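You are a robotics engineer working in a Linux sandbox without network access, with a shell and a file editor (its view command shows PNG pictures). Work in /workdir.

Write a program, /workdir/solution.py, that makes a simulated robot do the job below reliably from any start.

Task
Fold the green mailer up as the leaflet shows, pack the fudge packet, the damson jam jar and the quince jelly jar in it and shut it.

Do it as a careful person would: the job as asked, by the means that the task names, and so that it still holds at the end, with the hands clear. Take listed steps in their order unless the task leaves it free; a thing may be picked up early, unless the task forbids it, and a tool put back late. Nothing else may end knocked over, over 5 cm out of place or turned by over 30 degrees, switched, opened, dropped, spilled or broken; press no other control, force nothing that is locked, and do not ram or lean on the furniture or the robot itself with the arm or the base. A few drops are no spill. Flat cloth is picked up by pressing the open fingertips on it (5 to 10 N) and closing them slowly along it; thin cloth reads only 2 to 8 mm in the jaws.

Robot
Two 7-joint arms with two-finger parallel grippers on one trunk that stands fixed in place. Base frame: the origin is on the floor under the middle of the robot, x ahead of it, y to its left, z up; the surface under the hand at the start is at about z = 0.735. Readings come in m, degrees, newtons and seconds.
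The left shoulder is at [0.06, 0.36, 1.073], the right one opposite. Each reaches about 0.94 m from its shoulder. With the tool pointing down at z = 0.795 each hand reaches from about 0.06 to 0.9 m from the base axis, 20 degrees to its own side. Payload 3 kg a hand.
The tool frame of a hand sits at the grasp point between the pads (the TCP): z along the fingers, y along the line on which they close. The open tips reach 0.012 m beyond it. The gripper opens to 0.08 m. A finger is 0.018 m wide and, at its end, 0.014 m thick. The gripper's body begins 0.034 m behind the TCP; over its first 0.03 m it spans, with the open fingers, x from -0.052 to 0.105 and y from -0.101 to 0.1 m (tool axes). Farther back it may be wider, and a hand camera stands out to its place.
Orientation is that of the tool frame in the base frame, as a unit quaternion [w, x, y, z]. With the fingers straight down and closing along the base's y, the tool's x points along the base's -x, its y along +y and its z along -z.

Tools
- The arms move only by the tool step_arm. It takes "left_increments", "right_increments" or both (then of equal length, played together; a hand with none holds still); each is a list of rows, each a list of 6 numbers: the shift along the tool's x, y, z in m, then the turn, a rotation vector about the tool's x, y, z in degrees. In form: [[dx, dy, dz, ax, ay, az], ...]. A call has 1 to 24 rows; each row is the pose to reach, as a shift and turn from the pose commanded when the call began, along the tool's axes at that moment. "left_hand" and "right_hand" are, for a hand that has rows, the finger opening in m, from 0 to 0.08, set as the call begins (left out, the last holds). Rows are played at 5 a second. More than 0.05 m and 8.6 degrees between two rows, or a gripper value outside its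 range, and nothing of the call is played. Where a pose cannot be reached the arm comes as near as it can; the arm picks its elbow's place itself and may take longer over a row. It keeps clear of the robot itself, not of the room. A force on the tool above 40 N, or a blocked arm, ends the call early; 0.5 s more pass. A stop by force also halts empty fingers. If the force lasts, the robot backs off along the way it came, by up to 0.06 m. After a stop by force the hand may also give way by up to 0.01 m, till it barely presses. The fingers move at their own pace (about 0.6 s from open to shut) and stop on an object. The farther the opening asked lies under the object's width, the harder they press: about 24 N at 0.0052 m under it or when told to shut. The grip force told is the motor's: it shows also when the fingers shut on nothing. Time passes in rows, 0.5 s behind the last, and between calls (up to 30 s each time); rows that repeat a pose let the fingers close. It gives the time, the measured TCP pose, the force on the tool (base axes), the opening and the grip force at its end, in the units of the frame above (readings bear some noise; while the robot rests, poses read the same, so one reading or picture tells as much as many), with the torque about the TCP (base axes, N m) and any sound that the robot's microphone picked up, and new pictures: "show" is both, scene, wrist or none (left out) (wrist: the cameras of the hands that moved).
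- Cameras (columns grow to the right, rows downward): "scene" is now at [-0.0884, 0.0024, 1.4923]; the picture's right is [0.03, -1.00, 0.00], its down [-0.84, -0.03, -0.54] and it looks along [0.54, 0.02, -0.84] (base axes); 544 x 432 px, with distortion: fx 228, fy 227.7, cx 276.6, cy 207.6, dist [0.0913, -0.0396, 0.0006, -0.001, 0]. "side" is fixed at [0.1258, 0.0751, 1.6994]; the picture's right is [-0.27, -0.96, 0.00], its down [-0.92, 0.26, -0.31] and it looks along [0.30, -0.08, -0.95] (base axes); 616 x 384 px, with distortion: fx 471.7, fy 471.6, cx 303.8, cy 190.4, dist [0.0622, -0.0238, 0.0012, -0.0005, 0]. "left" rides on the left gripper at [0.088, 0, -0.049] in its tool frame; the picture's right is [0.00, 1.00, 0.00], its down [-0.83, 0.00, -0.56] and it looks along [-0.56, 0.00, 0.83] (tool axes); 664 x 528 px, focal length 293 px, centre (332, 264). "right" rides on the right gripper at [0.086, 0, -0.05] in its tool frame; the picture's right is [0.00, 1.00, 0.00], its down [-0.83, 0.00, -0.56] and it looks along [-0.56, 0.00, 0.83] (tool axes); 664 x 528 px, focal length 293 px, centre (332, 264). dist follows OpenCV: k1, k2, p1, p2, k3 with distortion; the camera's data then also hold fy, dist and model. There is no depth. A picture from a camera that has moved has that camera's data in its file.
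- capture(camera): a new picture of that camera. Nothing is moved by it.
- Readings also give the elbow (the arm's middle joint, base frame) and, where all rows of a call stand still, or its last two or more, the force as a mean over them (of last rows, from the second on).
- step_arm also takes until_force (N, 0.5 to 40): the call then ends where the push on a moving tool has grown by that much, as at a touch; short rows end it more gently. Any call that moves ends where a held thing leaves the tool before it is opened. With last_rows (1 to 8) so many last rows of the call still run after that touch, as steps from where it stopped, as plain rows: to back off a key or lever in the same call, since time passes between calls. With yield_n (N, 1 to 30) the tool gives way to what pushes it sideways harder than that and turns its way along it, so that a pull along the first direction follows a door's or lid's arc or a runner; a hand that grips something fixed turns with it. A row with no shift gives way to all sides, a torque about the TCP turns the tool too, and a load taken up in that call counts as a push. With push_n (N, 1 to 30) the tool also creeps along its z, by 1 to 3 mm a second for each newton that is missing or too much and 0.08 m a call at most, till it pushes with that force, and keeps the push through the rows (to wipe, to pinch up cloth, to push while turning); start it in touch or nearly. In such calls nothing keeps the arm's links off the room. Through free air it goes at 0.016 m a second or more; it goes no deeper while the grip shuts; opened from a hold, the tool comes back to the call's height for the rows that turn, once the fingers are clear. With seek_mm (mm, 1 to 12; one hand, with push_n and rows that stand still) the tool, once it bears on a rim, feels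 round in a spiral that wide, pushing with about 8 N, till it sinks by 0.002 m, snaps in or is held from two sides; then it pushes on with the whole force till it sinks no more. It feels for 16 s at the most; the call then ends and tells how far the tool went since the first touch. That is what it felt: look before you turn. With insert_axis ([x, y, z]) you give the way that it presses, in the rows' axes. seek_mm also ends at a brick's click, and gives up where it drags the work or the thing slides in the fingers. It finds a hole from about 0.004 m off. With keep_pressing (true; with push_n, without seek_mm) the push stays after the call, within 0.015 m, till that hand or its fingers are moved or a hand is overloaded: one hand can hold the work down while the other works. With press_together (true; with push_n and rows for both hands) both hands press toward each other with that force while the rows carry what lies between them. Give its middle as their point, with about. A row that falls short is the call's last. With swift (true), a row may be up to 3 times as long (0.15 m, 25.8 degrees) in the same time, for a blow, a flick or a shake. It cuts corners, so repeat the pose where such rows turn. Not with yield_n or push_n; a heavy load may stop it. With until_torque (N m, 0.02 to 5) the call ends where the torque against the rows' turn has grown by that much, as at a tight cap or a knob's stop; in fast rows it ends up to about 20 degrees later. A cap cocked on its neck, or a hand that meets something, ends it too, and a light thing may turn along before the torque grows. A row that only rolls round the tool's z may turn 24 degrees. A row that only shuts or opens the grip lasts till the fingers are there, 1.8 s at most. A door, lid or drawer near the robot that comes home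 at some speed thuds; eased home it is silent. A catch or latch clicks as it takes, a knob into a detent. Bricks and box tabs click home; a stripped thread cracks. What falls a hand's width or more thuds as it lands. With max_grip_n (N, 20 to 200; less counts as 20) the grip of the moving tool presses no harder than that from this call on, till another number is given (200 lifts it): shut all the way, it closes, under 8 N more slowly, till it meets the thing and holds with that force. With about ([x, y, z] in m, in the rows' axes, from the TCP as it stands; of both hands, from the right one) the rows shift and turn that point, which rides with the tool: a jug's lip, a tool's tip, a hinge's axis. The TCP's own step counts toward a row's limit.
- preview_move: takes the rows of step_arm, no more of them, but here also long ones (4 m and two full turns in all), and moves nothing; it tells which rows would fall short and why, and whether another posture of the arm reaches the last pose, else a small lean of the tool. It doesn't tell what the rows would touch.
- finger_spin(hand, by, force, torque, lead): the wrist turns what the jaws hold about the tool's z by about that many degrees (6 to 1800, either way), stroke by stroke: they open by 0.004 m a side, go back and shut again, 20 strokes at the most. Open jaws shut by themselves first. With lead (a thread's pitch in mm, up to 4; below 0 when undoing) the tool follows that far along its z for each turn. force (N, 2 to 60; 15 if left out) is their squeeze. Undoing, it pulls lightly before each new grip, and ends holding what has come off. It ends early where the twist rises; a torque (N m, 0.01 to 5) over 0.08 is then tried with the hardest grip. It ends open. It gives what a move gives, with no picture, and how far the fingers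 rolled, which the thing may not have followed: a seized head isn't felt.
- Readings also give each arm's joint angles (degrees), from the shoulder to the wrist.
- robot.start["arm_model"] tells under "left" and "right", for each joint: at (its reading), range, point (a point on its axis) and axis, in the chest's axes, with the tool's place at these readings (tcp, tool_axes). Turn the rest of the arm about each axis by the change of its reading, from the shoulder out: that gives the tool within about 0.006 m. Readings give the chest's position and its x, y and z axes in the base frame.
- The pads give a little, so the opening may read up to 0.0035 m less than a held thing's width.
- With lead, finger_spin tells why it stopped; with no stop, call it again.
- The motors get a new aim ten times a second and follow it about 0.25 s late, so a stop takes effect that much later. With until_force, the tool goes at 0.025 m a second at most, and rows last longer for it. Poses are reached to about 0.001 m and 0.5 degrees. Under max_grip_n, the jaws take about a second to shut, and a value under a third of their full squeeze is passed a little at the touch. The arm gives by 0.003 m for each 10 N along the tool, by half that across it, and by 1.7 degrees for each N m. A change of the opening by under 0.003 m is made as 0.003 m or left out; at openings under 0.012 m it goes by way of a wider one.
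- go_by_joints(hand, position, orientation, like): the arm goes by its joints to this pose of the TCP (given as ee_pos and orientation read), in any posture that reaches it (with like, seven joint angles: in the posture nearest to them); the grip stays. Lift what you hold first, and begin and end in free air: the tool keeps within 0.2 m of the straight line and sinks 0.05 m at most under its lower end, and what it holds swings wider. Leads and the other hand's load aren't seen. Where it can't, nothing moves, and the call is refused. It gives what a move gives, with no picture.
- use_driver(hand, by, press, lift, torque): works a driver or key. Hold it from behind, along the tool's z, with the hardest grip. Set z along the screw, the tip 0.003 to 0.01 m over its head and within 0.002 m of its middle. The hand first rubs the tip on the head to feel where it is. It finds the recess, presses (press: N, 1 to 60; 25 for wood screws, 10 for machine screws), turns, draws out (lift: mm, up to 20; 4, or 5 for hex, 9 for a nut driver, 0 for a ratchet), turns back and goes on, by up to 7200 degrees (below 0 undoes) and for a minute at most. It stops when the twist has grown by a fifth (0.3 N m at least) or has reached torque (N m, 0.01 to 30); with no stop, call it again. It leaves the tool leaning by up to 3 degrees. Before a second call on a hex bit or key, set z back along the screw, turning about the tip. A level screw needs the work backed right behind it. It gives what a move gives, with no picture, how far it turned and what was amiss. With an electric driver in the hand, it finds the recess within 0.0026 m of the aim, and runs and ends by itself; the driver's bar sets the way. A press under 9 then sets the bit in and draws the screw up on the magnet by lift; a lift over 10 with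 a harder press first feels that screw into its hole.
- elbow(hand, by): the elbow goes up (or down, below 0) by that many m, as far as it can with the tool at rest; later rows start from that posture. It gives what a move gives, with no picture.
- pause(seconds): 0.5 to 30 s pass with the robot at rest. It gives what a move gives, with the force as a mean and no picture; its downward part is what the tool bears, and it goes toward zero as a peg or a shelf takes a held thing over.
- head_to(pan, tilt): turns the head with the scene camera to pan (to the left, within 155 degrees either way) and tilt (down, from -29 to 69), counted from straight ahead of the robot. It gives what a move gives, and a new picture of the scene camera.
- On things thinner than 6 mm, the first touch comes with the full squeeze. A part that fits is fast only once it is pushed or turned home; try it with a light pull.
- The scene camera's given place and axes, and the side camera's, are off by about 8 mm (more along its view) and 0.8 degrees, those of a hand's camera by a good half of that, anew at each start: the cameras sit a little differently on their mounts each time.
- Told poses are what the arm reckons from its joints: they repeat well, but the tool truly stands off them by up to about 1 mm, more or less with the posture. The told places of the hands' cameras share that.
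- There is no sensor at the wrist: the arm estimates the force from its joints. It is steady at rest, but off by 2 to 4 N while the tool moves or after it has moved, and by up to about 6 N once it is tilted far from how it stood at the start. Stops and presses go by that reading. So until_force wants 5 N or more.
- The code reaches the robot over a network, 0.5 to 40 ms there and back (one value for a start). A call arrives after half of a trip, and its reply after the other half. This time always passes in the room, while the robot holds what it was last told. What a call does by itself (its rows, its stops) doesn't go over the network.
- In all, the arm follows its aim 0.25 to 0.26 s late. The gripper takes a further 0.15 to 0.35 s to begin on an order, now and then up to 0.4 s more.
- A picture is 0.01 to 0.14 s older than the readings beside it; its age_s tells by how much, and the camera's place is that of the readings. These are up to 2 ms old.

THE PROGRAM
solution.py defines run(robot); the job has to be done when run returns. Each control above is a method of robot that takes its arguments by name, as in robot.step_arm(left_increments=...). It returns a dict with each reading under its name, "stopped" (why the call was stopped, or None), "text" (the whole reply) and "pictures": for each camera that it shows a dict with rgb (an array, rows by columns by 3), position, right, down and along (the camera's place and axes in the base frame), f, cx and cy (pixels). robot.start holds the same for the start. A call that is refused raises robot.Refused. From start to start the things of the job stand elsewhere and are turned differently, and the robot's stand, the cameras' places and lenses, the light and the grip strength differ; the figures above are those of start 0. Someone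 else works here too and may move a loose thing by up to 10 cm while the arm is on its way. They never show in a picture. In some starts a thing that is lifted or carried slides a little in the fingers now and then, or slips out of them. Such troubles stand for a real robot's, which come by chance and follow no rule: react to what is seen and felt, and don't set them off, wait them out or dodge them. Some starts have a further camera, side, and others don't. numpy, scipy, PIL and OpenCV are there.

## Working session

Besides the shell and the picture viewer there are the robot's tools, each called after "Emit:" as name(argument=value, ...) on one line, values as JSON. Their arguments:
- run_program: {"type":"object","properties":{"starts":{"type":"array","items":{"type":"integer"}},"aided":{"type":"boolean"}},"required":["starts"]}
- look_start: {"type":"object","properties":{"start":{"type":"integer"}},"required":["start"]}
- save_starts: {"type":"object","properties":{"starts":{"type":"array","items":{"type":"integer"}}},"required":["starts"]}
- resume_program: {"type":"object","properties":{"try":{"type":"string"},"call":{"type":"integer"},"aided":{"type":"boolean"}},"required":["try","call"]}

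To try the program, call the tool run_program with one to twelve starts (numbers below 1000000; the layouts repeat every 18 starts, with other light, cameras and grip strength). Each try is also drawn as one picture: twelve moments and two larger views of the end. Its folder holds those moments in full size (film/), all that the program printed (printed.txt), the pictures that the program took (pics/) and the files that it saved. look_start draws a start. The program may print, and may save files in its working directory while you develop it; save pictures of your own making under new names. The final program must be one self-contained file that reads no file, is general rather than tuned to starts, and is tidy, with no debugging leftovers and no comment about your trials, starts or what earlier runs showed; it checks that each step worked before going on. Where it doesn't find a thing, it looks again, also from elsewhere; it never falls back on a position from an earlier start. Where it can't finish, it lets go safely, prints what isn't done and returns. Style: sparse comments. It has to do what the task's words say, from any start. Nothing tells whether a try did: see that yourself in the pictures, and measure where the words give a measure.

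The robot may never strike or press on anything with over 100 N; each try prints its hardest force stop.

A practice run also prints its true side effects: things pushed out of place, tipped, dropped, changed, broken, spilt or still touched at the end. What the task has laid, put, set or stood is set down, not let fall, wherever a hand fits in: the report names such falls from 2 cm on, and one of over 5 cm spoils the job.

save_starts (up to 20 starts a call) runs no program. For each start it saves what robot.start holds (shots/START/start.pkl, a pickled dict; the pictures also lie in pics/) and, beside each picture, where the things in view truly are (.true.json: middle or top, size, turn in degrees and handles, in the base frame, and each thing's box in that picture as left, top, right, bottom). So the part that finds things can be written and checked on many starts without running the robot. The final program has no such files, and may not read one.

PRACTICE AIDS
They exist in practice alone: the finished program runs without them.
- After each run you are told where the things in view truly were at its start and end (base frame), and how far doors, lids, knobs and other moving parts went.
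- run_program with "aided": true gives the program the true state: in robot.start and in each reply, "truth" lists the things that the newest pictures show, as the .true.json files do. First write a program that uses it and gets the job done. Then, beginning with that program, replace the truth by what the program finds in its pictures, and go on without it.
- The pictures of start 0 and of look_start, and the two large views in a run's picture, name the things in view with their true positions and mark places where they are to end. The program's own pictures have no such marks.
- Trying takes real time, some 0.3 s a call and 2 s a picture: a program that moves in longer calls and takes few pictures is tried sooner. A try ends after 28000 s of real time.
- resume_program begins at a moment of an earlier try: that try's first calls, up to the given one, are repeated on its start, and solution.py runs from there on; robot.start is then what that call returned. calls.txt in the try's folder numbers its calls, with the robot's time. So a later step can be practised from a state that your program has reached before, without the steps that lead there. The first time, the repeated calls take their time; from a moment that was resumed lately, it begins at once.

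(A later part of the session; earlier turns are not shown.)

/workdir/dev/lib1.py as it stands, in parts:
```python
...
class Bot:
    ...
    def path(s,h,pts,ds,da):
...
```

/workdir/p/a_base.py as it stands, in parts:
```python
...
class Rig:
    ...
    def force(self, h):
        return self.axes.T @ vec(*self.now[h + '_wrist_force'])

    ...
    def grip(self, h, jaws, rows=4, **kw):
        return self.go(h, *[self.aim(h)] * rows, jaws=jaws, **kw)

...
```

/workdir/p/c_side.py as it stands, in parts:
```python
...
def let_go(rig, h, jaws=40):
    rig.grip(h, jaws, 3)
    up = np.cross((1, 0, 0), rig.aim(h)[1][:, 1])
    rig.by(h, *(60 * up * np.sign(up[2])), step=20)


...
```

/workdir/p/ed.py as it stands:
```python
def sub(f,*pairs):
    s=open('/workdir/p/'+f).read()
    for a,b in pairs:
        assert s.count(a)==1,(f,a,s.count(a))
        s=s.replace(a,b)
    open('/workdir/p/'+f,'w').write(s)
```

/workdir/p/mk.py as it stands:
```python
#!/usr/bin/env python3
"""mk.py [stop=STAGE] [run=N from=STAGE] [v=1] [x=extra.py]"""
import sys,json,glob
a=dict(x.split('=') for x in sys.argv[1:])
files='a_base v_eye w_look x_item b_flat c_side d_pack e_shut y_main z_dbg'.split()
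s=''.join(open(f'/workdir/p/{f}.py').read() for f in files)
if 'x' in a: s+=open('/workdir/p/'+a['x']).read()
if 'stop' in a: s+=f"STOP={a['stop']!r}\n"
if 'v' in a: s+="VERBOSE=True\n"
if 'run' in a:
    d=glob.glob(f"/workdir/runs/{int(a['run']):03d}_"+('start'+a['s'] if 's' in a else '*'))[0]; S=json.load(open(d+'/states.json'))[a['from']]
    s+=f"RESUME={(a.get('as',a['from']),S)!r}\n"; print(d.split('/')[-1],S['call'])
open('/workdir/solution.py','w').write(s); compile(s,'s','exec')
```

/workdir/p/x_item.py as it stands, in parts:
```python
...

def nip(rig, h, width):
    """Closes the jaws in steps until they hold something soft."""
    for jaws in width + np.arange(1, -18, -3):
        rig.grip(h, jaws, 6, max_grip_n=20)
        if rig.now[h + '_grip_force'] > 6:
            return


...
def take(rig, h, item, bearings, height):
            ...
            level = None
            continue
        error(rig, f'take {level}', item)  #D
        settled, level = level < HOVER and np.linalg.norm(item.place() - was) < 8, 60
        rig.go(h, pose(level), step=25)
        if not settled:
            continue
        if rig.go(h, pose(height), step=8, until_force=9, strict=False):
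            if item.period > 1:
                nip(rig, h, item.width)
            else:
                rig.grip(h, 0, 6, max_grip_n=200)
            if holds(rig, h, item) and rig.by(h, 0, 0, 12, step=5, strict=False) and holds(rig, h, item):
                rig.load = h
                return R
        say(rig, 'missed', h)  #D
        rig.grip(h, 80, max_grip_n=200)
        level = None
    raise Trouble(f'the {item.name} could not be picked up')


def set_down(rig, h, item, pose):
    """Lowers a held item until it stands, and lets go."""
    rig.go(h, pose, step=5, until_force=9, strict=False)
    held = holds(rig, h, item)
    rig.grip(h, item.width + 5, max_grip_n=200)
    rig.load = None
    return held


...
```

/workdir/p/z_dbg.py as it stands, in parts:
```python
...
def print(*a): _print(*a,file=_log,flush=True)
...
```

Emit:
run_program(starts=[112,113,118,119], aided=true)

```text
start 112: the program ran to its end; ended at 212 s after 110 calls; force stops 0; side effects: treat fudge broken; picture: runs/189_start112/film.png
truly, at the start (base frame, m): green mailer middle [0.458, 0.042, 0.736], turned 40.0 degrees; fudge packet middle [0.344, -0.242, 0.744], turned 117.0 degrees; green mailer inside top [0.455, 0.046, 0.738], turned 40.0 degrees; damson jam jar middle [0.414, 0.286, 0.755], turned -87.0 degrees; quince jelly jar middle [0.563, 0.285, 0.755], turned -8.0 degrees; green mailer right lid wing middle [0.435, 0.23, 0.736], turned to 0.0 degrees (shut 90.0, open 0.0); green mailer right back ear middle [0.491, 0.173, 0.736], turned to 0.0 degrees (shut 90.0, open 0.0); green mailer front wall middle [0.509, -0.019, 0.736], turned to 0.0 degrees (shut 90.0, open 0.0); green mailer right front ear middle [0.592, 0.051, 0.736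], turned to -0.0 degrees (shut 90.0, open 0.0); green mailer right inner wall middle [0.605, 0.164, 0.736], turned to -0.0 degrees (shut 90.0, open 0.0); green mailer right wall top middle [0.579, 0.143, 0.736], turned to -0.0 degrees (shut 90.0, open 0.0); green mailer right outer wall middle [0.552, 0.121, 0.736], turned to -0.0 degrees (shut 90.0, open 0.0); leaflet middle [0.863, 0.07, 0.868], turned -96.0 degrees; green mailer lid middle [0.356, 0.165, 0.736], turned to -0.0 degrees (shut 90.0, open 0.0); green mailer left front ear middle [0.424, -0.088, 0.736], turned to -0.0 degrees (shut 90.0, open 0.0); green mailer back wall middle [0.406, 0.105, 0.736], turned to -0.0 degrees (shut 90.0, open 0.0)
truly, at the end (base frame, m): green mailer middle [0.458, 0.042, 0.736], turned 40.0 degrees; fudge packet middle [0.347, -0.239, 0.745], turned 118.0 degrees; green mailer inside top [0.455, 0.046, 0.738], turned 40.0 degrees; damson jam jar middle [0.414, 0.286, 0.755], turned -87.0 degrees; quince jelly jar middle [0.563, 0.285, 0.755], turned -8.0 degrees; green mailer left inner wall middle [0.31, -0.079, 0.736], turned to -0.0 degrees (shut 90.0, open 0.0); green mailer left front ear middle [0.424, -0.088, 0.736], turned to -0.0 degrees (shut 90.0, open 0.0); green mailer left wall top middle [0.336, -0.058, 0.736], turned to -0.0 degrees (shut 90.0, open 0.0); green mailer left outer wall middle [0.363, -0.036, 0.736], turned to -0.0 degrees (shut 90.0, open 0.0); green mailer front wall middle [0.509, -0.019, 0.736], turned to 0.0 degrees (shut 90.0, open 0.0); green mailer left back ear middle [0.324, 0.034, 0.736], turned to 0.0 degrees (shut 90.0, open 0.0); green mailer right lid wing middle [0.435, 0.23, 0.736], turned to 0.0 degrees (shut 90.0,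 open 0.0); green mailer right back ear middle [0.491, 0.173, 0.736], turned to 0.0 degrees (shut 90.0, open 0.0); green mailer right inner wall middle [0.605, 0.164, 0.736], turned to -0.0 degrees (shut 90.0, open 0.0); green mailer right wall top middle [0.579, 0.143, 0.736], turned to -0.0 degrees (shut 90.0, open 0.0); green mailer right outer wall middle [0.552, 0.121, 0.736], turned to -0.0 degrees (shut 90.0, open 0.0)
truly, parts that move: green mailer right lid wing turns from 90 (shut) to 0 (open) degrees: 0 at the start, 0 to 0 on the way, 0 at the end; green mailer right back ear turns from 90 (shut) to 0 (open) degrees: 0 at the start, 0 to 0 on the way, 0 at the end; green mailer front wall turns from 90 (shut) to 0 (open) degrees: 0 at the start, 0 to 0 on the way, 0 at the end; green mailer right front ear turns from 90 (shut) to 0 (open) degrees: -0 at the start, -0 to -0 on the way, -0 at the end; green mailer right inner wall turns from 90 (shut) to 0 (open) degrees: -0 at the start, -0 to -0 on the way, -0 at the end; green mailer right wall top turns from 90 (shut) to 0 (open) degrees: -0 at the start, -0 to -0 on the way, -0 at the end; green mailer right outer wall turns from 90 (shut) to 0 (open) degrees: -0 at the start, -0 to -0 on the way, -0 at the end; green mailer lid turns from 90 (shut) to 0 (open) degrees: -0 at the start, -0 to -0 on the way, -0 at the end
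shut 18 17 17 18 17 17 17 18
near 18 17 17 17 17 16 18 17
two 15 14 14 15 16 17 15 15
nip  CRACK at 40 35.9 19.1

start 113: the program ran to its end; ended at 269 s after 138 calls; force stops 0; side effects: treat fudge is still touched; picture: runs/189_start113/film.png
truly, at the start (base frame, m): green mailer middle [0.445, 0.077, 0.736], turned 137.0 degrees; fudge packet middle [0.32, -0.264, 0.744], turned 107.0 degrees; green mailer inside top [0.443, 0.074, 0.738], turned 137.0 degrees; damson jam jar middle [0.309, 0.464, 0.755], turned 128.0 degrees; quince jelly jar middle [0.446, 0.378, 0.755], turned -121.0 degrees; leaflet middle [0.779, 0.13, 0.868], turned -84.0 degrees; green mailer left inner wall middle [0.585, -0.054, 0.736], turned to -0.0 degrees (shut 90.0, open 0.0); green mailer left wall top middle [0.56, -0.031, 0.736], turned to -0.0 degrees (shut 90.0, open 0.0); green mailer right front ear middle [0.42, 0.209, 0.736], turned to -0.0 degrees (shut 90.0, open 0.0); green mailer left front ear middle [0.579, 0.06, 0.736], turned to -0.0 degrees (shut 90.0, open 0.0); green mailer left outer wall middle [0.535, -0.007, 0.736], turned to -0.0 degrees (shut 90.0, open 0.0); green mailer front wall middle [0.5, 0.136, 0.736], turned to 0.0 degrees (shut 90.0, open 0.0); green mailer left back ear middle [0.471, -0.055, 0.736], turned to 0.0 degrees (shut 90.0, open 0.0); green mailer right wall top middle [0.331, 0.185, 0.736], turned to -0.0 degrees (shut 90.0, open 0.0); green mailer right outer wall middle [0.356, 0.161, 0.736], turned to -0.0 degrees (shut 90.0, open 0.0); green mailer right inner wall middle [0.306, 0.208, 0.736], turned to -0.0 degrees (shut 90.0, open 0.0)
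truly, at the end (base frame, m): green mailer middle [0.445, 0.077, 0.736], turned 137.0 degrees; fudge packet middle [0.316, -0.257, 0.745], turned 107.0 degrees; green mailer inside top [0.443, 0.074, 0.738], turned 137.0 degrees; damson jam jar middle [0.309, 0.464, 0.755], turned 128.0 degrees; quince jelly jar middle [0.446, 0.378, 0.755], turned -121.0 degrees; green mailer tuck flap middle [0.285, -0.094, 0.736], turned to -0.0 degrees (shut 90.0, open 0.0); green mailer left lid wing middle [0.411, -0.109, 0.736], turned to 0.0 degrees (shut 90.0, open 0.0); green mailer lid middle [0.336, -0.039, 0.736], turned to -0.0 degrees (shut 90.0, open 0.0); green mailer left back ear middle [0.471, -0.055, 0.736], turned to 0.0 degrees (shut 90.0, open 0.0); green mailer back wall middle [0.39, 0.018, 0.736], turned to -0.0 degrees (shut 90.0, open 0.0); green mailer right front ear middle [0.42, 0.209, 0.736], turned to -0.0 degrees (shut 90.0, open 0.0); green mailer right lid wing middle [0.262, 0.032, 0.736], turned to 0.0 degrees (shut 90.0, open 0.0); green mailer front wall middle [0.5, 0.136, 0.736], turned to 0.0 degrees (shut 90.0, open 0.0); green mailer left wall top middle [0.56, -0.031, 0.736], turned to -0.0 degrees (shut 90.0, open 0.0); green mailer left outer wall middle [0.535, -0.007, 0.736], turned to -0.0 degrees (shut 90.0, open 0.0); green mailer left inner wall middle [0.585, -0.054, 0.736], turned to -0.0 degrees (shut 90.0, open 0.0)
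truly, parts that move: green mailer left inner wall turns from 90 (shut) to 0 (open) degrees: -0 at the start, -0 to -0 on the way, -0 at the end; green mailer left wall top turns from 90 (shut) to 0 (open) degrees: -0 at the start, -0 to -0 on the way, -0 at the end; green mailer right front ear turns from 90 (shut) to 0 (open) degrees: -0 at the start, -0 to -0 on the way, -0 at the end; green mailer left front ear turns from 90 (shut) to 0 (open) degrees: -0 at the start, -0 to -0 on the way, -0 at the end; green mailer left outer wall turns from 90 (shut) to 0 (open) degrees: -0 at the start, -0 to -0 on the way, -0 at the end; green mailer front wall turns from 90 (shut) to 0 (open) degrees: 0 at the start, 0 to 0 on the way, 0 at the end; green mailer left back ear turns from 90 (shut) to 0 (open) degrees: 0 at the start, 0 to 0 on the way, 0 at the end; green mailer right wall top turns from 90 (shut) to 0 (open) degrees: -0 at the start, -0 to -0 on the way, -0 at the end
shut 18 18 18 18 18 18 18 19
near 18 18 18 18 18 18 17 17
two 14 13 14 14 13 15 14 13
nip 8 7 8 7 8 8 8 8

start 118: the program ran to its end; ended at 264 s after 145 calls; force stops 0; side effects: treat fudge is still touched; picture: runs/189_start118/film.png
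truly, at the start (base frame, m): green mailer middle [0.458, 0.021, 0.736], turned 76.0 degrees; fudge packet middle [0.352, -0.235, 0.744], turned -80.0 degrees; green mailer inside top [0.454, 0.022, 0.738], turned 76.0 degrees; damson jam jar middle [0.339, 0.285, 0.755], turned -125.0 degrees; quince jelly jar middle [0.351, 0.407, 0.755], turned -57.0 degrees; green mailer right inner wall middle [0.503, 0.207, 0.736], turned to -0.0 degrees (shut 90.0, open 0.0); green mailer left front ear middle [0.51, -0.103, 0.736], turned to -0.0 degrees (shut 90.0, open 0.0); leaflet middle [0.794, 0.038, 0.868], turned -89.0 degrees; green mailer right wall top middle [0.495, 0.174, 0.736], turned to -0.0 degrees (shut 90.0, open 0.0); green mailer front wall middle [0.536, 0.002, 0.736], turned to 0.0 degrees (shut 90.0, open 0.0); green mailer left outer wall middle [0.43, -0.098, 0.736], turned to -0.0 degrees (shut 90.0, open 0.0); green mailer right outer wall middle [0.487, 0.14, 0.736], turned to -0.0 degrees (shut 90.0, open 0.0); green mailer left wall top middle [0.422, -0.132, 0.736], turned to -0.0 degrees (shut 90.0, open 0.0); green mailer right back ear middle [0.407, 0.145, 0.736], turned to 0.0 degrees (shut 90.0, open 0.0); green mailer left inner wall middle [0.414, -0.165, 0.736], turned to -0.0 degrees (shut 90.0, open 0.0); green mailer right lid wing middle [0.328, 0.158, 0.736], turned to 0.0 degrees (shut 90.0, open 0.0)
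truly, at the end (base frame, m): green mailer middle [0.458, 0.021, 0.736], turned 76.0 degrees; fudge packet middle [0.351, -0.237, 0.745], turned -80.0 degrees; green mailer inside top [0.454, 0.022, 0.738], turned 76.0 degrees; damson jam jar middle [0.339, 0.285, 0.755], turned -125.0 degrees; quince jelly jar middle [0.351, 0.407, 0.755], turned -57.0 degrees; green mailer left inner wall middle [0.414, -0.165, 0.736], turned to -0.0 degrees (shut 90.0, open 0.0); green mailer left wall top middle [0.422, -0.132, 0.736], turned to -0.0 degrees (shut 90.0, open 0.0); green mailer left outer wall middle [0.43, -0.098, 0.736], turned to -0.0 degrees (shut 90.0, open 0.0); green mailer left back ear middle [0.356, -0.066, 0.736], turned to 0.0 degrees (shut 90.0, open 0.0); green mailer left lid wing middle [0.28, -0.041, 0.736], turned to 0.0 degrees (shut 90.0, open 0.0); green mailer left front ear middle [0.51, -0.103, 0.736], turned to -0.0 degrees (shut 90.0, open 0.0); green mailer back wall middle [0.38, 0.04, 0.736], turned to -0.0 degrees (shut 90.0, open 0.0); green mailer lid middle [0.303, 0.058, 0.736], turned to -0.0 degrees (shut 90.0, open 0.0); green mailer front wall middle [0.536, 0.002, 0.736], turned to 0.0 degrees (shut 90.0, open 0.0); green mailer right inner wall middle [0.503, 0.207, 0.736], turned to -0.0 degrees (shut 90.0, open 0.0); green mailer right wall top middle [0.495, 0.174, 0.736], turned to -0.0 degrees (shut 90.0, open 0.0)
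truly, parts that move: green mailer right inner wall turns from 90 (shut) to 0 (open) degrees: -0 at the start, -0 to -0 on the way, -0 at the end; green mailer left front ear turns from 90 (shut) to 0 (open) degrees: -0 at the start, -0 to -0 on the way, -0 at the end; green mailer right wall top turns from 90 (shut) to 0 (open) degrees: -0 at the start, -0 to -0 on the way, -0 at the end; green mailer front wall turns from 90 (shut) to 0 (open) degrees: 0 at the start, 0 to 0 on the way, 0 at the end; green mailer left outer wall turns from 90 (shut) to 0 (open) degrees: -0 at the start, -0 to -0 on the way, -0 at the end; green mailer right outer wall turns from 90 (shut) to 0 (open) degrees: -0 at the start, -0 to -0 on the way, -0 at the end; green mailer left wall top turns from 90 (shut) to 0 (open) degrees: -0 at the start, -0 to -0 on the way, -0 at the end; green mailer right back ear turns from 90 (shut) to 0 (open) degrees: 0 at the start, 0 to 0 on the way, 0 at the end
shut 17 17 17 17 17 17 17 17
near 16 17 17 16 18 16 17 16
two 8 8 9 8 4 6 6 3
nip 10 22 6 6 6 6 6 5

start 119: the program ran to its end; ended at 232 s after 145 calls; force stops 0; side effects: treat fudge is still touched; picture: runs/189_start119/film.png
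truly, at the start (base frame, m): green mailer middle [0.423, 0.112, 0.736], turned -99.0 degrees; fudge packet middle [0.505, -0.324, 0.744], turned -52.0 degrees; green mailer inside top [0.427, 0.111, 0.738], turned -99.0 degrees; damson jam jar middle [0.315, 0.378, 0.755], turned 64.0 degrees; quince jelly jar middle [0.512, 0.354, 0.755], turned 160.0 degrees; green mailer right lid wing middle [0.564, -0.014, 0.736], turned to 0.0 degrees (shut 90.0, open 0.0); green mailer left inner wall middle [0.453, 0.301, 0.736], turned to -0.0 degrees (shut 90.0, open 0.0); green mailer left wall top middle [0.448, 0.267, 0.736], turned to -0.0 degrees (shut 90.0, open 0.0); green mailer left back ear middle [0.518, 0.207, 0.736], turned to 0.0 degrees (shut 90.0, open 0.0); green mailer right back ear middle [0.484, -0.008, 0.736], turned to 0.0 degrees (shut 90.0, open 0.0); green mailer left outer wall middle [0.442, 0.233, 0.736], turned to -0.0 degrees (shut 90.0, open 0.0); green mailer tuck flap middle [0.655, 0.075, 0.736], turned to -0.0 degrees (shut 90.0, open 0.0); green mailer left lid wing middle [0.596, 0.188, 0.736], turned to 0.0 degrees (shut 90.0, open 0.0); green mailer lid middle [0.58, 0.087, 0.736], turned to -0.0 degrees (shut 90.0, open 0.0); leaflet middle [0.792, 0.13, 0.868], turned -92.0 degrees; green mailer right inner wall middle [0.393, -0.077, 0.736], turned to -0.0 degrees (shut 90.0, open 0.0)
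truly, at the end (base frame, m): green mailer middle [0.423, 0.112, 0.736], turned -99.0 degrees; fudge packet middle [0.504, -0.327, 0.745], turned -52.0 degrees; green mailer inside top [0.427, 0.111, 0.738], turned -99.0 degrees; damson jam jar middle [0.315, 0.378, 0.755], turned 64.0 degrees; quince jelly jar middle [0.512, 0.354, 0.755], turned 160.0 degrees; green mailer right inner wall middle [0.393, -0.077, 0.736], turned to -0.0 degrees (shut 90.0, open 0.0); green mailer left inner wall middle [0.453, 0.301, 0.736], turned to -0.0 degrees (shut 90.0, open 0.0); green mailer right wall top middle [0.398, -0.044, 0.736], turned to -0.0 degrees (shut 90.0, open 0.0); green mailer left wall top middle [0.448, 0.267, 0.736], turned to -0.0 degrees (shut 90.0, open 0.0); green mailer right lid wing middle [0.564, -0.014, 0.736], turned to 0.0 degrees (shut 90.0, open 0.0); green mailer right back ear middle [0.484, -0.008, 0.736], turned to 0.0 degrees (shut 90.0, open 0.0); green mailer left back ear middle [0.518, 0.207, 0.736], turned to 0.0 degrees (shut 90.0, open 0.0); green mailer left outer wall middle [0.442, 0.233, 0.736], turned to -0.0 degrees (shut 90.0, open 0.0); green mailer left lid wing middle [0.596, 0.188, 0.736], turned to 0.0 degrees (shut 90.0, open 0.0); green mailer right outer wall middle [0.403, -0.009, 0.736], turned to -0.0 degrees (shut 90.0, open 0.0); green mailer left front ear middle [0.362, 0.232, 0.736], turned to -0.0 degrees (shut 90.0, open 0.0)
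truly, parts that move: green mailer right lid wing turns from 90 (shut) to 0 (open) degrees: 0 at the start, 0 to 0 on the way, 0 at the end; green mailer left inner wall turns from 90 (shut) to 0 (open) degrees: -0 at the start, -0 to -0 on the way, -0 at the end; green mailer left wall top turns from 90 (shut) to 0 (open) degrees: -0 at the start, -0 to -0 on the way, -0 at the end; green mailer left back ear turns from 90 (shut) to 0 (open) degrees: 0 at the start, 0 to 0 on the way, 0 at the end; green mailer right back ear turns from 90 (shut) to 0 (open) degrees: 0 at the start, 0 to 0 on the way, 0 at the end; green mailer left outer wall turns from 90 (shut) to 0 (open) degrees: -0 at the start, -0 to -0 on the way, -0 at the end; green mailer tuck flap turns from 90 (shut) to 0 (open) degrees: -0 at the start, -0 to -0 on the way, -0 at the end; green mailer left lid wing turns from 90 (shut) to 0 (open) degrees: 0 at the start, 0 to 0 on the way, 0 at the end
shut 22 22 22 21 22 22 20 19
near 22 22 22 21 22 22 22 22
two 10 8 9 10 8 8 9 9
nip 12 14 14 7 12 11 13 12
```

```bash
cd /workdir; cp sol_clean4.py solution.py
```

```text
(no output)
```

```bash
cd /workdir; head -c 700 runs/113_start*/printed.txt; cd p; grep -n "max_grip_n" a_base.py x_item.py b_flat.py c_side.py d_pack.py e_shut.py y_main.py | cut -c1-160; cat > /tmp/e.py <<'E'
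import sys; sys.path.insert(0,'/workdir/p')
from ed import sub
sub('x_item.py',
('''def nip(rig, h, width):
    """Closes the jaws in steps until they hold something soft."""
    for jaws in width + np.arange(1, -18, -3):
        rig.grip(h, jaws, 6, max_grip_n=20)
        if rig.now[h + '_grip_force'] > 6:
            return
''','''def let_go(rig, h, jaws):
    """Opens the jaws, and only then lifts the limit on their force."""
    rig.grip(h, jaws)
    rig.grip(h, None, 1, max_grip_n=200)
'''),
('''            if item.period > 1:
                nip(rig, h, item.width)
            else:
                rig.grip(h, 0, 6, max_grip_n=200)
''','''            rig.grip(h, 0, 7, max_grip_n=20 if item.period > 1 else 200)
'''),
('''        rig.grip(h, 80, max_grip_n=200)
        level = None''','''        let_go(rig, h, 80)
        level = None'''),
('''    rig.grip(h, item.width + 5, max_grip_n=200)
''','''    let_go(rig, h, item.width + 5)
'''),
('''        rig.grip(h, 80, max_grip_n=200)
    raise''','''        let_go(rig, h, 80)
    raise'''))
E
python3 /tmp/e.py; grep -n "nip\|let_go\|max_grip" x_item.py d_pack.py e_shut.py b_flat.py c_side.py; cat ed.py; cat sm.sh
```

```text
==> runs/113_start4/printed.txt <==
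[0.078, 0.042, 0.019]
50 op50.0 g=0.0
46 op46.0 g=0.0
43 op43.0 g=0.0
40 op40.9 g=7.5
[0.344, -0.243, 0.805] op41.0 g=7.5
op41.0 g=7.6

==> runs/113_start7/printed.txt <==
[0.078, 0.042, 0.019]
50 op50.4 g=0.1
46 op46.4 g=0.1
43 op43.5 g=0.2
40 op41.6 g=3.0
37 op40.7 g=13.3
[0.514, -0.33, 0.805] op40.7 g=12.5
op40.7 g=13.6
x_item.py:9:        rig.grip(h, jaws, 6, max_grip_n=20)
x_item.py:62:                rig.grip(h, 0, 6, max_grip_n=200)
x_item.py:67:        rig.grip(h, 80, max_grip_n=200)
x_item.py:76:    rig.grip(h, item.width + 5, max_grip_n=200)
x_item.py:107:        rig.grip(h, 80, max_grip_n=200)
x_item.py:6:def let_go(rig, h, jaws):
x_item.py:9:    rig.grip(h, None, 1, max_grip_n=200)
x_item.py:57:            rig.grip(h, 0, 7, max_grip_n=20 if item.period > 1 else 200)
x_item.py:62:        let_go(rig, h, 80)
x_item.py:71:    let_go(rig, h, item.width + 5)
x_item.py:102:        let_go(rig, h, 80)
b_flat.py:165:    let_go(rig, 'right')
c_side.py:25:def let_go(rig, h, jaws=40):
c_side.py:47:    let_go(rig, WORKER[-s])
c_side.py:115:            let_go(rig, h)
c_side.py:187:    let_go(rig, other, 26)
c_side.py:240:    let_go(rig, 'right', 26)
def sub(f,*pairs):
    s=open('/workdir/p/'+f).read()
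    for a,b in pairs:
        assert s.count(a)==1,(f,a,s.count(a))
        s=s.replace(a,b)
    open('/workdir/p/'+f,'w').write(s)
#!/bin/bash
# sm.sh RUN : short summary of the logs
for d in /workdir/runs/$1_*; do echo "== $(basename $d) $(grep -h '^wall\|^site' $d/log.txt | cut -c1-40| tr '\n' ' ') room $(grep -o 'room \[[-0-9]*, [0-9]*' $d/log.txt | tr -d '[,' | sort -k2 -n | head -1) rolls $(grep -c ' roll[0-9]' $d/log.txt) shuts $(grep -c ' shut g' $d/log.txt) minq $(grep -o 'see 0\.[0-9]*' $d/log.txt | sort | head -1)"; grep -h 'MSG\|missed\|lost\|unseen\|POSTURE\|REFUSED\|False\|FAILED\|^pressed' $d/log.txt | cut -c1-${2:-170}; done
```

```bash
cd /workdir/p; grep -n "release" *_*.py | grep -v z_dbg | head -3; sed -i 's/let_go/release/' x_item.py; cat > /tmp/e.py <<'E'
import sys; sys.path.insert(0,'/workdir/p')
from ed import sub
sub('x_item.py',
('''            rig.grip(h, 0, 7, max_grip_n=20 if item.period > 1 else 200)
''','''            rig.grip(h, 0, 7, max_grip_n=20 if item.period > 1 else 200)
            if 'crack' in rig.heard:
                print(f'The {item.name} was heard to crack in the grip.')
'''))
E
python3 /tmp/e.py; ./fin.py; cd ..; diff sol_clean4.py solution.py; cp solution.py sol_clean5.py
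```

```text
undefined set()
unused {None, 'run', '_'}
long [] lines 1427 prints 4
665,670c665,668
< def nip(rig, h, width):
<     """Closes the jaws in steps until they hold something soft."""
<     for jaws in width + np.arange(1, -18, -3):
<         rig.grip(h, jaws, 6, max_grip_n=20)
<         if rig.now[h + '_grip_force'] > 6:
<             return
---
> def release(rig, h, jaws):
>     """Opens the jaws, and only then lifts the limit on their force."""
>     rig.grip(h, jaws)
>     rig.grip(h, None, 1, max_grip_n=200)
716,719c714,716
<             if item.period > 1:
<                 nip(rig, h, item.width)
<             else:
<                 rig.grip(h, 0, 6, max_grip_n=200)
---
>             rig.grip(h, 0, 7, max_grip_n=20 if item.period > 1 else 200)
>             if 'crack' in rig.heard:
>                 print(f'The {item.name} was heard to crack in the grip.')
723c720
<         rig.grip(h, 80, max_grip_n=200)
---
>         release(rig, h, 80)
732c729
<     rig.grip(h, item.width + 5, max_grip_n=200)
---
>     release(rig, h, item.width + 5)
762c759
<         rig.grip(h, 80, max_grip_n=200)
---
>         release(rig, h, 80)
```

```bash
cd /workdir/p; ./mk.py stop=pin_blank
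```

```text
(no output)
```

Emit:
run_program(starts=[112,113], aided=true)

```text
start 112: the program ran to its end; ended at 126 s after 71 calls; force stops 0; side effects: none; picture: runs/190_start112/film.png
truly, at the start (base frame, m): green mailer middle [0.458, 0.042, 0.736], turned 40.0 degrees; fudge packet middle [0.344, -0.242, 0.744], turned 117.0 degrees; green mailer inside top [0.455, 0.046, 0.738], turned 40.0 degrees; damson jam jar middle [0.414, 0.286, 0.755], turned -87.0 degrees; quince jelly jar middle [0.563, 0.285, 0.755], turned -8.0 degrees; green mailer right lid wing middle [0.435, 0.23, 0.736], turned to 0.0 degrees (shut 90.0, open 0.0); green mailer right back ear middle [0.491, 0.173, 0.736], turned to 0.0 degrees (shut 90.0, open 0.0); green mailer front wall middle [0.509, -0.019, 0.736], turned to 0.0 degrees (shut 90.0, open 0.0); green mailer right front ear middle [0.592, 0.051, 0.736], turned to -0.0 degrees (shut 90.0, open 0.0); green mailer right inner wall middle [0.605, 0.164, 0.736], turned to -0.0 degrees (shut 90.0, open 0.0); green mailer right wall top middle [0.579, 0.143, 0.736], turned to -0.0 degrees (shut 90.0, open 0.0); green mailer right outer wall middle [0.552, 0.121, 0.736], turned to -0.0 degrees (shut 90.0, open 0.0); leaflet middle [0.863, 0.07, 0.868], turned -96.0 degrees; green mailer lid middle [0.356, 0.165, 0.736], turned to -0.0 degrees (shut 90.0, open 0.0); green mailer left front ear middle [0.424, -0.088, 0.736], turned to -0.0 degrees (shut 90.0, open 0.0); green mailer back wall middle [0.406, 0.105, 0.736], turned to -0.0 degrees (shut 90.0, open 0.0)
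truly, at the end (base frame, m): green mailer middle [0.458, 0.042, 0.736], turned 40.0 degrees; fudge packet middle [0.559, -0.321, 0.744], turned -180.0 degrees; green mailer inside top [0.455, 0.046, 0.738], turned 40.0 degrees; damson jam jar middle [0.46, 0.48, 0.755], turned -87.0 degrees; quince jelly jar middle [0.58, 0.479, 0.755], turned -9.0 degrees; green mailer right lid wing middle [0.435, 0.23, 0.736], turned to 0.0 degrees (shut 90.0, open 0.0); green mailer right back ear middle [0.491, 0.173, 0.736], turned to 0.0 degrees (shut 90.0, open 0.0); green mailer lid middle [0.356, 0.165, 0.736], turned to -0.0 degrees (shut 90.0, open 0.0); green mailer right wall top middle [0.579, 0.143, 0.736], turned to -0.0 degrees (shut 90.0, open 0.0); green mailer left front ear middle [0.424, -0.088, 0.736], turned to -0.0 degrees (shut 90.0, open 0.0); green mailer right outer wall middle [0.552, 0.121, 0.736], turned to -0.0 degrees (shut 90.0, open 0.0); green mailer tuck flap middle [0.308, 0.223, 0.736], turned to -0.0 degrees (shut 90.0, open 0.0); green mailer right inner wall middle [0.605, 0.164, 0.736], turned to -0.0 degrees (shut 90.0, open 0.0); green mailer back wall middle [0.406, 0.105, 0.736], turned to -0.0 degrees (shut 90.0, open 0.0); green mailer front wall middle [0.509, -0.019, 0.736], turned to 0.0 degrees (shut 90.0, open 0.0); green mailer left wall top middle [0.336, -0.058, 0.736], turned to -0.0 degrees (shut 90.0, open 0.0)
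truly, parts that move: green mailer right lid wing turns from 90 (shut) to 0 (open) degrees: 0 at the start, 0 to 0 on the way, 0 at the end; green mailer right back ear turns from 90 (shut) to 0 (open) degrees: 0 at the start, 0 to 0 on the way, 0 at the end; green mailer front wall turns from 90 (shut) to 0 (open) degrees: 0 at the start, 0 to 0 on the way, 0 at the end; green mailer right front ear turns from 90 (shut) to 0 (open) degrees: -0 at the start, -0 to -0 on the way, -0 at the end; green mailer right inner wall turns from 90 (shut) to 0 (open) degrees: -0 at the start, -0 to -0 on the way, -0 at the end; green mailer right wall top turns from 90 (shut) to 0 (open) degrees: -0 at the start, -0 to -0 on the way, -0 at the end; green mailer right outer wall turns from 90 (shut) to 0 (open) degrees: -0 at the start, -0 to -0 on the way, -0 at the end; green mailer lid turns from 90 (shut) to 0 (open) degrees: -0 at the start, -0 to -0 on the way, -0 at the end

start 113: the program ran to its end; ended at 101 s after 53 calls; force stops 0; side effects: none; picture: runs/190_start113/film.png
truly, at the start (base frame, m): green mailer middle [0.445, 0.077, 0.736], turned 137.0 degrees; fudge packet middle [0.32, -0.264, 0.744], turned 107.0 degrees; green mailer inside top [0.443, 0.074, 0.738], turned 137.0 degrees; damson jam jar middle [0.309, 0.464, 0.755], turned 128.0 degrees; quince jelly jar middle [0.446, 0.378, 0.755], turned -121.0 degrees; leaflet middle [0.779, 0.13, 0.868], turned -84.0 degrees; green mailer left inner wall middle [0.585, -0.054, 0.736], turned to -0.0 degrees (shut 90.0, open 0.0); green mailer left wall top middle [0.56, -0.031, 0.736], turned to -0.0 degrees (shut 90.0, open 0.0); green mailer right front ear middle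 [0.42, 0.209, 0.736], turned to -0.0 degrees (shut 90.0, open 0.0); green mailer left front ear middle [0.579, 0.06, 0.736], turned to -0.0 degrees (shut 90.0, open 0.0); green mailer left outer wall middle [0.535, -0.007, 0.736], turned to -0.0 degrees (shut 90.0, open 0.0); green mailer front wall middle [0.5, 0.136, 0.736], turned to 0.0 degrees (shut 90.0, open 0.0); green mailer left back ear middle [0.471, -0.055, 0.736], turned to 0.0 degrees (shut 90.0, open 0.0); green mailer right wall top middle [0.331, 0.185, 0.736], turned to -0.0 degrees (shut 90.0, open 0.0); green mailer right outer wall middle [0.356, 0.161, 0.736], turned to -0.0 degrees (shut 90.0, open 0.0); green mailer right inner wall middle [0.306, 0.208, 0.736], turned to -0.0 degrees (shut 90.0, open 0.0)
truly, at the end (base frame, m): green mailer middle [0.445, 0.077, 0.736], turned 137.0 degrees; fudge packet middle [0.56, -0.321, 0.744], turned 180.0 degrees; green mailer inside top [0.443, 0.074, 0.738], turned 137.0 degrees; damson jam jar middle [0.309, 0.464, 0.755], turned 128.0 degrees; quince jelly jar middle [0.459, 0.48, 0.755], turned -122.0 degrees; green mailer right front ear middle [0.42, 0.209, 0.736], turned to -0.0 degrees (shut 90.0, open 0.0); green mailer front wall middle [0.5, 0.136, 0.736], turned to 0.0 degrees (shut 90.0, open 0.0); green mailer left lid wing middle [0.411, -0.109, 0.736], turned to 0.0 degrees (shut 90.0, open 0.0); green mailer right outer wall middle [0.356, 0.161, 0.736], turned to -0.0 degrees (shut 90.0, open 0.0); green mailer right wall top middle [0.331, 0.185, 0.736], turned to -0.0 degrees (shut 90.0, open 0.0); green mailer right inner wall middle [0.306, 0.208, 0.736], turned to -0.0 degrees (shut 90.0, open 0.0); green mailer left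 back ear middle [0.471, -0.055, 0.736], turned to 0.0 degrees (shut 90.0, open 0.0); green mailer left inner wall middle [0.585, -0.054, 0.736], turned to -0.0 degrees (shut 90.0, open 0.0); green mailer left front ear middle [0.579, 0.06, 0.736], turned to -0.0 degrees (shut 90.0, open 0.0); green mailer left wall top middle [0.56, -0.031, 0.736], turned to -0.0 degrees (shut 90.0, open 0.0); green mailer right back ear middle [0.312, 0.094, 0.736], turned to 0.0 degrees (shut 90.0, open 0.0)
truly, parts that move: green mailer left inner wall turns from 90 (shut) to 0 (open) degrees: -0 at the start, -0 to -0 on the way, -0 at the end; green mailer left wall top turns from 90 (shut) to 0 (open) degrees: -0 at the start, -0 to -0 on the way, -0 at the end; green mailer right front ear turns from 90 (shut) to 0 (open) degrees: -0 at the start, -0 to -0 on the way, -0 at the end; green mailer left front ear turns from 90 (shut) to 0 (open) degrees: -0 at the start, -0 to -0 on the way, -0 at the end; green mailer left outer wall turns from 90 (shut) to 0 (open) degrees: -0 at the start, -0 to -0 on the way, -0 at the end; green mailer front wall turns from 90 (shut) to 0 (open) degrees: 0 at the start, 0 to 0 on the way, 0 at the end; green mailer left back ear turns from 90 (shut) to 0 (open) degrees: 0 at the start, 0 to 0 on the way, 0 at the end; green mailer right wall top turns from 90 (shut) to 0 (open) degrees: -0 at the start, -0 to -0 on the way, -0 at the end
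```

```bash
cd /workdir; cp sol_clean5.py solution.py; cat runs/190_start11[23]/log.txt | cut -c1-150
```

```text
@ 0 clear_table t=0 room [999, 0]
wall -580.0
17 survey 0.90 at 458,42,39 err -0.5,0.7,-0.3  
site 480 [470.  10.]
21 take 105 damson at 414,287 err -0.3,0.6  
23 take 60 damson at 414,286 err -0.0,0.2  
39 take 105 quince at 563,285 err -0.3,0.0  
41 take 60 quince at 562,285 err -0.8,-0.2  
57 take 105 fudge  at 343,-242 err -1.0,-0.4 -0.2 
59 take 60 fudge  at 343,-242 err -1.0,-0.0 -0.5 
@ 71 pin_blank t=126 room [96, 71]
@ 0 clear_table t=0 room [999, 0]
wall -545.0
17 survey 0.95 at 445,77,137 err -0.2,-0.9,-0.2  
site 455.0 [470.  10.]
21 take 105 quince at 446,377 err 0.1,-0.7  
23 take 60 quince at 446,377 err 0.0,-0.9  
39 take 105 fudge  at 321,-264 err 1.0,-0.2 -0.3 
41 take 60 fudge  at 321,-264 err 0.6,0.2 -0.2 
@ 53 pin_blank t=101 room [59, 53]
```

Emit:
run_program(starts=[112,123,124,125,126,127,128,129,130,131,132,133])

```text
start 112: the program ran to its end; ended at 921 s after 507 calls; force stops 0; side effects: none; picture: runs/191_start112/film.png
truly, at the start (base frame, m): green mailer middle [0.458, 0.042, 0.736], turned 40.0 degrees; fudge packet middle [0.344, -0.242, 0.744], turned 117.0 degrees; green mailer inside top [0.455, 0.046, 0.738], turned 40.0 degrees; damson jam jar middle [0.414, 0.286, 0.755], turned -87.0 degrees; quince jelly jar middle [0.563, 0.285, 0.755], turned -8.0 degrees; green mailer right lid wing middle [0.435, 0.23, 0.736], turned to 0.0 degrees (shut 90.0, open 0.0); green mailer right back ear middle [0.491, 0.173, 0.736], turned to 0.0 degrees (shut 90.0, open 0.0); green mailer front wall middle [0.509, -0.019, 0.736], turned to 0.0 degrees (shut 90.0, open 0.0); green mailer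 right front ear middle [0.592, 0.051, 0.736], turned to -0.0 degrees (shut 90.0, open 0.0); green mailer right inner wall middle [0.605, 0.164, 0.736], turned to -0.0 degrees (shut 90.0, open 0.0); green mailer right wall top middle [0.579, 0.143, 0.736], turned to -0.0 degrees (shut 90.0, open 0.0); green mailer right outer wall middle [0.552, 0.121, 0.736], turned to -0.0 degrees (shut 90.0, open 0.0); leaflet middle [0.863, 0.07, 0.868], turned -96.0 degrees; green mailer lid middle [0.356, 0.165, 0.736], turned to -0.0 degrees (shut 90.0, open 0.0); green mailer left front ear middle [0.424, -0.088, 0.736], turned to -0.0 degrees (shut 90.0, open 0.0); green mailer back wall middle [0.406, 0.105, 0.736], turned to -0.0 degrees (shut 90.0, open 0.0)
truly, at the end (base frame, m): green mailer middle [0.459, 0.006, 0.736], turned 85.0 degrees; fudge packet middle [0.448, -0.035, 0.747], turned 177.0 degrees; green mailer inside top [0.455, 0.007, 0.738], turned 85.0 degrees; damson jam jar middle [0.474, 0.039, 0.758], turned -128.0 degrees; quince jelly jar middle [0.438, 0.008, 0.758], turned -14.0 degrees; green mailer left wall top middle [0.451, -0.081, 0.799], turned to 93.1 degrees (shut 90.0, open 0.0); green mailer right wall top middle [0.466, 0.094, 0.799], turned to 94.8 degrees (shut 90.0, open 0.0); green mailer left outer wall middle [0.451, -0.084, 0.768], turned to 89.6 degrees (shut 90.0, open 0.0); green mailer left front ear middle [0.479, -0.083, 0.767], turned to 89.4 degrees (shut 90.0, open 0.0); green mailer right outer wall middle [0.466, 0.097, 0.768], turned to 89.6 degrees (shut 90.0, open 0.0); green mailer left lid wing middle [0.45, -0.072, 0.774], turned to 90.9 degrees (shut 90.0, open 0.0); green mailer left inner wall middle [0.452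, -0.077, 0.768], turned to 86.3 degrees (shut 90.0, open 0.0); green mailer right back ear middle [0.439, 0.096, 0.766], turned to 89.4 degrees (shut 90.0, open 0.0); green mailer right inner wall middle [0.466, 0.09, 0.768], turned to 85.1 degrees (shut 90.0, open 0.0); green mailer right lid wing middle [0.463, 0.084, 0.774], turned to 95.0 degrees (shut 90.0, open 0.0); green mailer left back ear middle [0.425, -0.079, 0.766], turned to 89.4 degrees (shut 90.0, open 0.0)
truly, parts that move: green mailer right lid wing turns from 90 (shut) to 0 (open) degrees: 0 at the start, 0 to 172 on the way, 95 at the end; green mailer right back ear turns from 90 (shut) to 0 (open) degrees: 0 at the start, 0 to 134.6 on the way, 89.4 at the end; green mailer front wall turns from 90 (shut) to 0 (open) degrees: 0 at the start, -13.7 to 105 on the way, 89.2 at the end; green mailer right front ear turns from 90 (shut) to 0 (open) degrees: -0 at the start, -0 to 157.5 on the way, 89.4 at the end; green mailer right inner wall turns from 90 (shut) to 0 (open) degrees: -0 at the start, -0 to 112.7 on the way, 85.1 at the end; green mailer right wall top turns from 90 (shut) to 0 (open) degrees: -0 at the start, -0 to 99.3 on the way, 94.8 at the end; green mailer right outer wall turns from 90 (shut) to 0 (open) degrees: -0 at the start, -0 to 113.4 on the way, 89.6 at the end; green mailer lid turns from 90 (shut) to 0 (open) degrees: -0 at the start, -1.6 to 91.5 on the way, 91.5 at the end
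The mailer is folded, packed and shut.

start 123: the program ran to its end; ended at 700 s after 372 calls; force stops 1, the hardest at 40 N; side effects: none; picture: runs/191_start123/film.png
truly, at the start (base frame, m): green mailer middle [0.531, 0.182, 0.736], turned -79.0 degrees; fudge packet middle [0.539, -0.218, 0.744], turned 15.0 degrees; green mailer inside top [0.535, 0.183, 0.738], turned -79.0 degrees; damson jam jar middle [0.704, 0.391, 0.755], turned -158.0 degrees; quince jelly jar middle [0.403, 0.358, 0.755], turned 46.0 degrees; green mailer right inner wall middle [0.566, -0.006, 0.736], turned to -0.0 degrees (shut 90.0, open 0.0); green mailer right wall top middle [0.559, 0.027, 0.736], turned to -0.0 degrees (shut 90.0, open 0.0); green mailer right outer wall middle [0.553, 0.061, 0.736], turned to -0.0 degrees (shut 90.0, open 0.0); green mailer left inner wall middle [0.496, 0.37, 0.736], turned to -0.0 degrees (shut 90.0, open 0.0); green mailer right front ear middle [0.473, 0.06, 0.736], turned to -0.0 degrees (shut 90.0, open 0.0); green mailer left wall top middle [0.502, 0.337, 0.736], turned to -0.0 degrees (shut 90.0, open 0.0); green mailer left outer wall middle [0.508, 0.302, 0.736], turned to -0.0 degrees (shut 90.0, open 0.0); green mailer right back ear middle [0.628, 0.089, 0.736], turned to 0.0 degrees (shut 90.0, open 0.0); green mailer left back ear middle [0.588, 0.303, 0.736], turned to 0.0 degrees (shut 90.0, open 0.0); green mailer left lid wing middle [0.668, 0.312, 0.736], turned to 0.0 degrees (shut 90.0, open 0.0); green mailer left front ear middle [0.433, 0.274, 0.736], turned to -0.0 degrees (shut 90.0, open 0.0)
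truly, at the end (base frame, m): green mailer middle [0.477, 0.007, 0.736], turned 85.0 degrees; fudge packet middle [0.648, -0.325, 0.744], turned -1.0 degrees; green mailer inside top [0.473, 0.007, 0.738], turned 85.0 degrees; damson jam jar middle [0.459, 0.478, 0.755], turned -157.0 degrees; quince jelly jar middle [0.578, 0.48, 0.755], turned 46.0 degrees; green mailer right lid wing middle [0.436, 0.113, 0.847], turned to 1.4 degrees (shut 90.0, open 0.0); green mailer right wall top middle [0.485, 0.094, 0.8], turned to 90.2 degrees (shut 90.0, open 0.0); green mailer right outer wall middle [0.485, 0.097, 0.768], turned to 89.6 degrees (shut 90.0, open 0.0); green mailer right back ear middle [0.457, 0.097, 0.767], turned to 89.4 degrees (shut 90.0, open 0.0); green mailer right inner wall middle [0.484, 0.09, 0.769], turned to 89.1 degrees (shut 90.0, open 0.0); green mailer right front ear middle [0.513, 0.091, 0.767], turned to 89.5 degrees (shut 90.0, open 0.0); green mailer tuck flap middle [0.424, 0.012, 0.922], turned to 0.1 degrees (shut 90.0, open 0.0); green mailer left front ear middle [0.497, -0.083, 0.767], turned to 89.4 degrees (shut 90.0, open 0.0); green mailer left wall top middle [0.469, -0.081, 0.8], turned to 88.9 degrees (shut 90.0, open 0.0); green mailer lid middle [0.426, 0.011, 0.847], turned to -0.8 degrees (shut 90.0, open 0.0); green mailer left outer wall middle [0.469, -0.084, 0.768], turned to 89.6 degrees (shut 90.0, open 0.0)
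truly, parts that move: green mailer right inner wall turns from 90 (shut) to 0 (open) degrees: -0 at the start, -0 to 111.9 on the way, 89.1 at the end; green mailer right wall top turns from 90 (shut) to 0 (open) degrees: -0 at the start, -0 to 99.1 on the way, 90.2 at the end; green mailer right outer wall turns from 90 (shut) to 0 (open) degrees: -0 at the start, -0 to 112.1 on the way, 89.6 at the end; green mailer left inner wall turns from 90 (shut) to 0 (open) degrees: -0 at the start, -0 to 119.3 on the way, 90.5 at the end; green mailer right front ear turns from 90 (shut) to 0 (open) degrees: -0 at the start, -0 to 156.2 on the way, 89.5 at the end; green mailer left wall top turns from 90 (shut) to 0 (open) degrees: -0 at the start, -0 to 90 on the way, 88.9 at the end; green mailer left outer wall turns from 90 (shut) to 0 (open) degrees: -0 at the start, -0.1 to 111.9 on the way, 89.6 at the end; green mailer right back ear turns from 90 (shut) to 0 (open) degrees: 0 at the start, 0 to 133.4 on the way, 89.4 at the end
The right hand could not be taken clear: the arm met something
Stopped: a pose is out of reach. Not done: pack the fudge and the jars; shut the lid

start 124: the program ran to its end; ended at 958 s after 519 calls; force stops 0; side effects: none; picture: runs/191_start124/film.png
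truly, at the start (base frame, m): green mailer middle [0.442, 0.046, 0.736], turned -92.0 degrees; fudge packet middle [0.611, -0.258, 0.744], turned 2.0 degrees; green mailer inside top [0.446, 0.046, 0.738], turned -92.0 degrees; damson jam jar middle [0.311, 0.272, 0.755], turned -125.0 degrees; quince jelly jar middle [0.504, 0.318, 0.755], turned 134.0 degrees; green mailer right lid wing middle [0.598, -0.061, 0.736], turned to 0.0 degrees (shut 90.0, open 0.0); green mailer left inner wall middle [0.447, 0.237, 0.736], turned to -0.0 degrees (shut 90.0, open 0.0); green mailer right back ear middle [0.518, -0.065, 0.736], turned to 0.0 degrees (shut 90.0, open 0.0); green mailer left wall top middle [0.446, 0.203, 0.736], turned to -0.0 degrees (shut 90.0, open 0.0); green mailer left outer wall middle [0.445, 0.168, 0.736], turned to -0.0 degrees (shut 90.0, open 0.0); green mailer lid middle [0.601, 0.042, 0.736], turned to -0.0 degrees (shut 90.0, open 0.0); green mailer right wall top middle [0.437, -0.111, 0.736], turned to -0.0 degrees (shut 90.0, open 0.0); green mailer right inner wall middle [0.436, -0.145, 0.736], turned to -0.0 degrees (shut 90.0, open 0.0); green mailer right outer wall middle [0.438, -0.076, 0.736], turned to -0.0 degrees (shut 90.0, open 0.0); green mailer tuck flap middle [0.676, 0.04, 0.736], turned to -0.0 degrees (shut 90.0, open 0.0); green mailer left front ear middle [0.366, 0.157, 0.736], turned to -0.0 degrees (shut 90.0, open 0.0)
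truly, at the end (base frame, m): green mailer middle [0.462, 0.007, 0.736], turned 85.0 degrees; fudge packet middle [0.454, -0.036, 0.747], turned -3.0 degrees; green mailer inside top [0.458, 0.008, 0.738], turned 85.0 degrees; damson jam jar middle [0.443, 0.007, 0.758], turned -129.0 degrees; quince jelly jar middle [0.475, 0.039, 0.758], turned 94.0 degrees; green mailer left wall top middle [0.455, -0.08, 0.8], turned to 89.5 degrees (shut 90.0, open 0.0); green mailer right wall top middle [0.469, 0.095, 0.8], turned to 90.3 degrees (shut 90.0, open 0.0); green mailer left outer wall middle [0.455, -0.083, 0.768], turned to 89.6 degrees (shut 90.0, open 0.0); green mailer left front ear middle [0.483, -0.082, 0.767], turned to 89.4 degrees (shut 90.0, open 0.0); green mailer right outer wall middle [0.469, 0.098, 0.768], turned to 89.6 degrees (shut 90.0, open 0.0); green mailer left lid wing middle [0.454, -0.071, 0.774], turned to 91.3 degrees (shut 90.0, open 0.0); green mailer left inner wall middle [0.455, -0.076, 0.769], turned to 89.8 degrees (shut 90.0, open 0.0); green mailer right back ear middle [0.442, 0.097, 0.766], turned to 89.4 degrees (shut 90.0, open 0.0); green mailer right inner wall middle [0.469, 0.091, 0.769], turned to 89.1 degrees (shut 90.0, open 0.0); green mailer right lid wing middle [0.466, 0.085, 0.774], turned to 95.3 degrees (shut 90.0, open 0.0); green mailer left back ear middle [0.428, -0.078, 0.766], turned to 89.4 degrees (shut 90.0, open 0.0)
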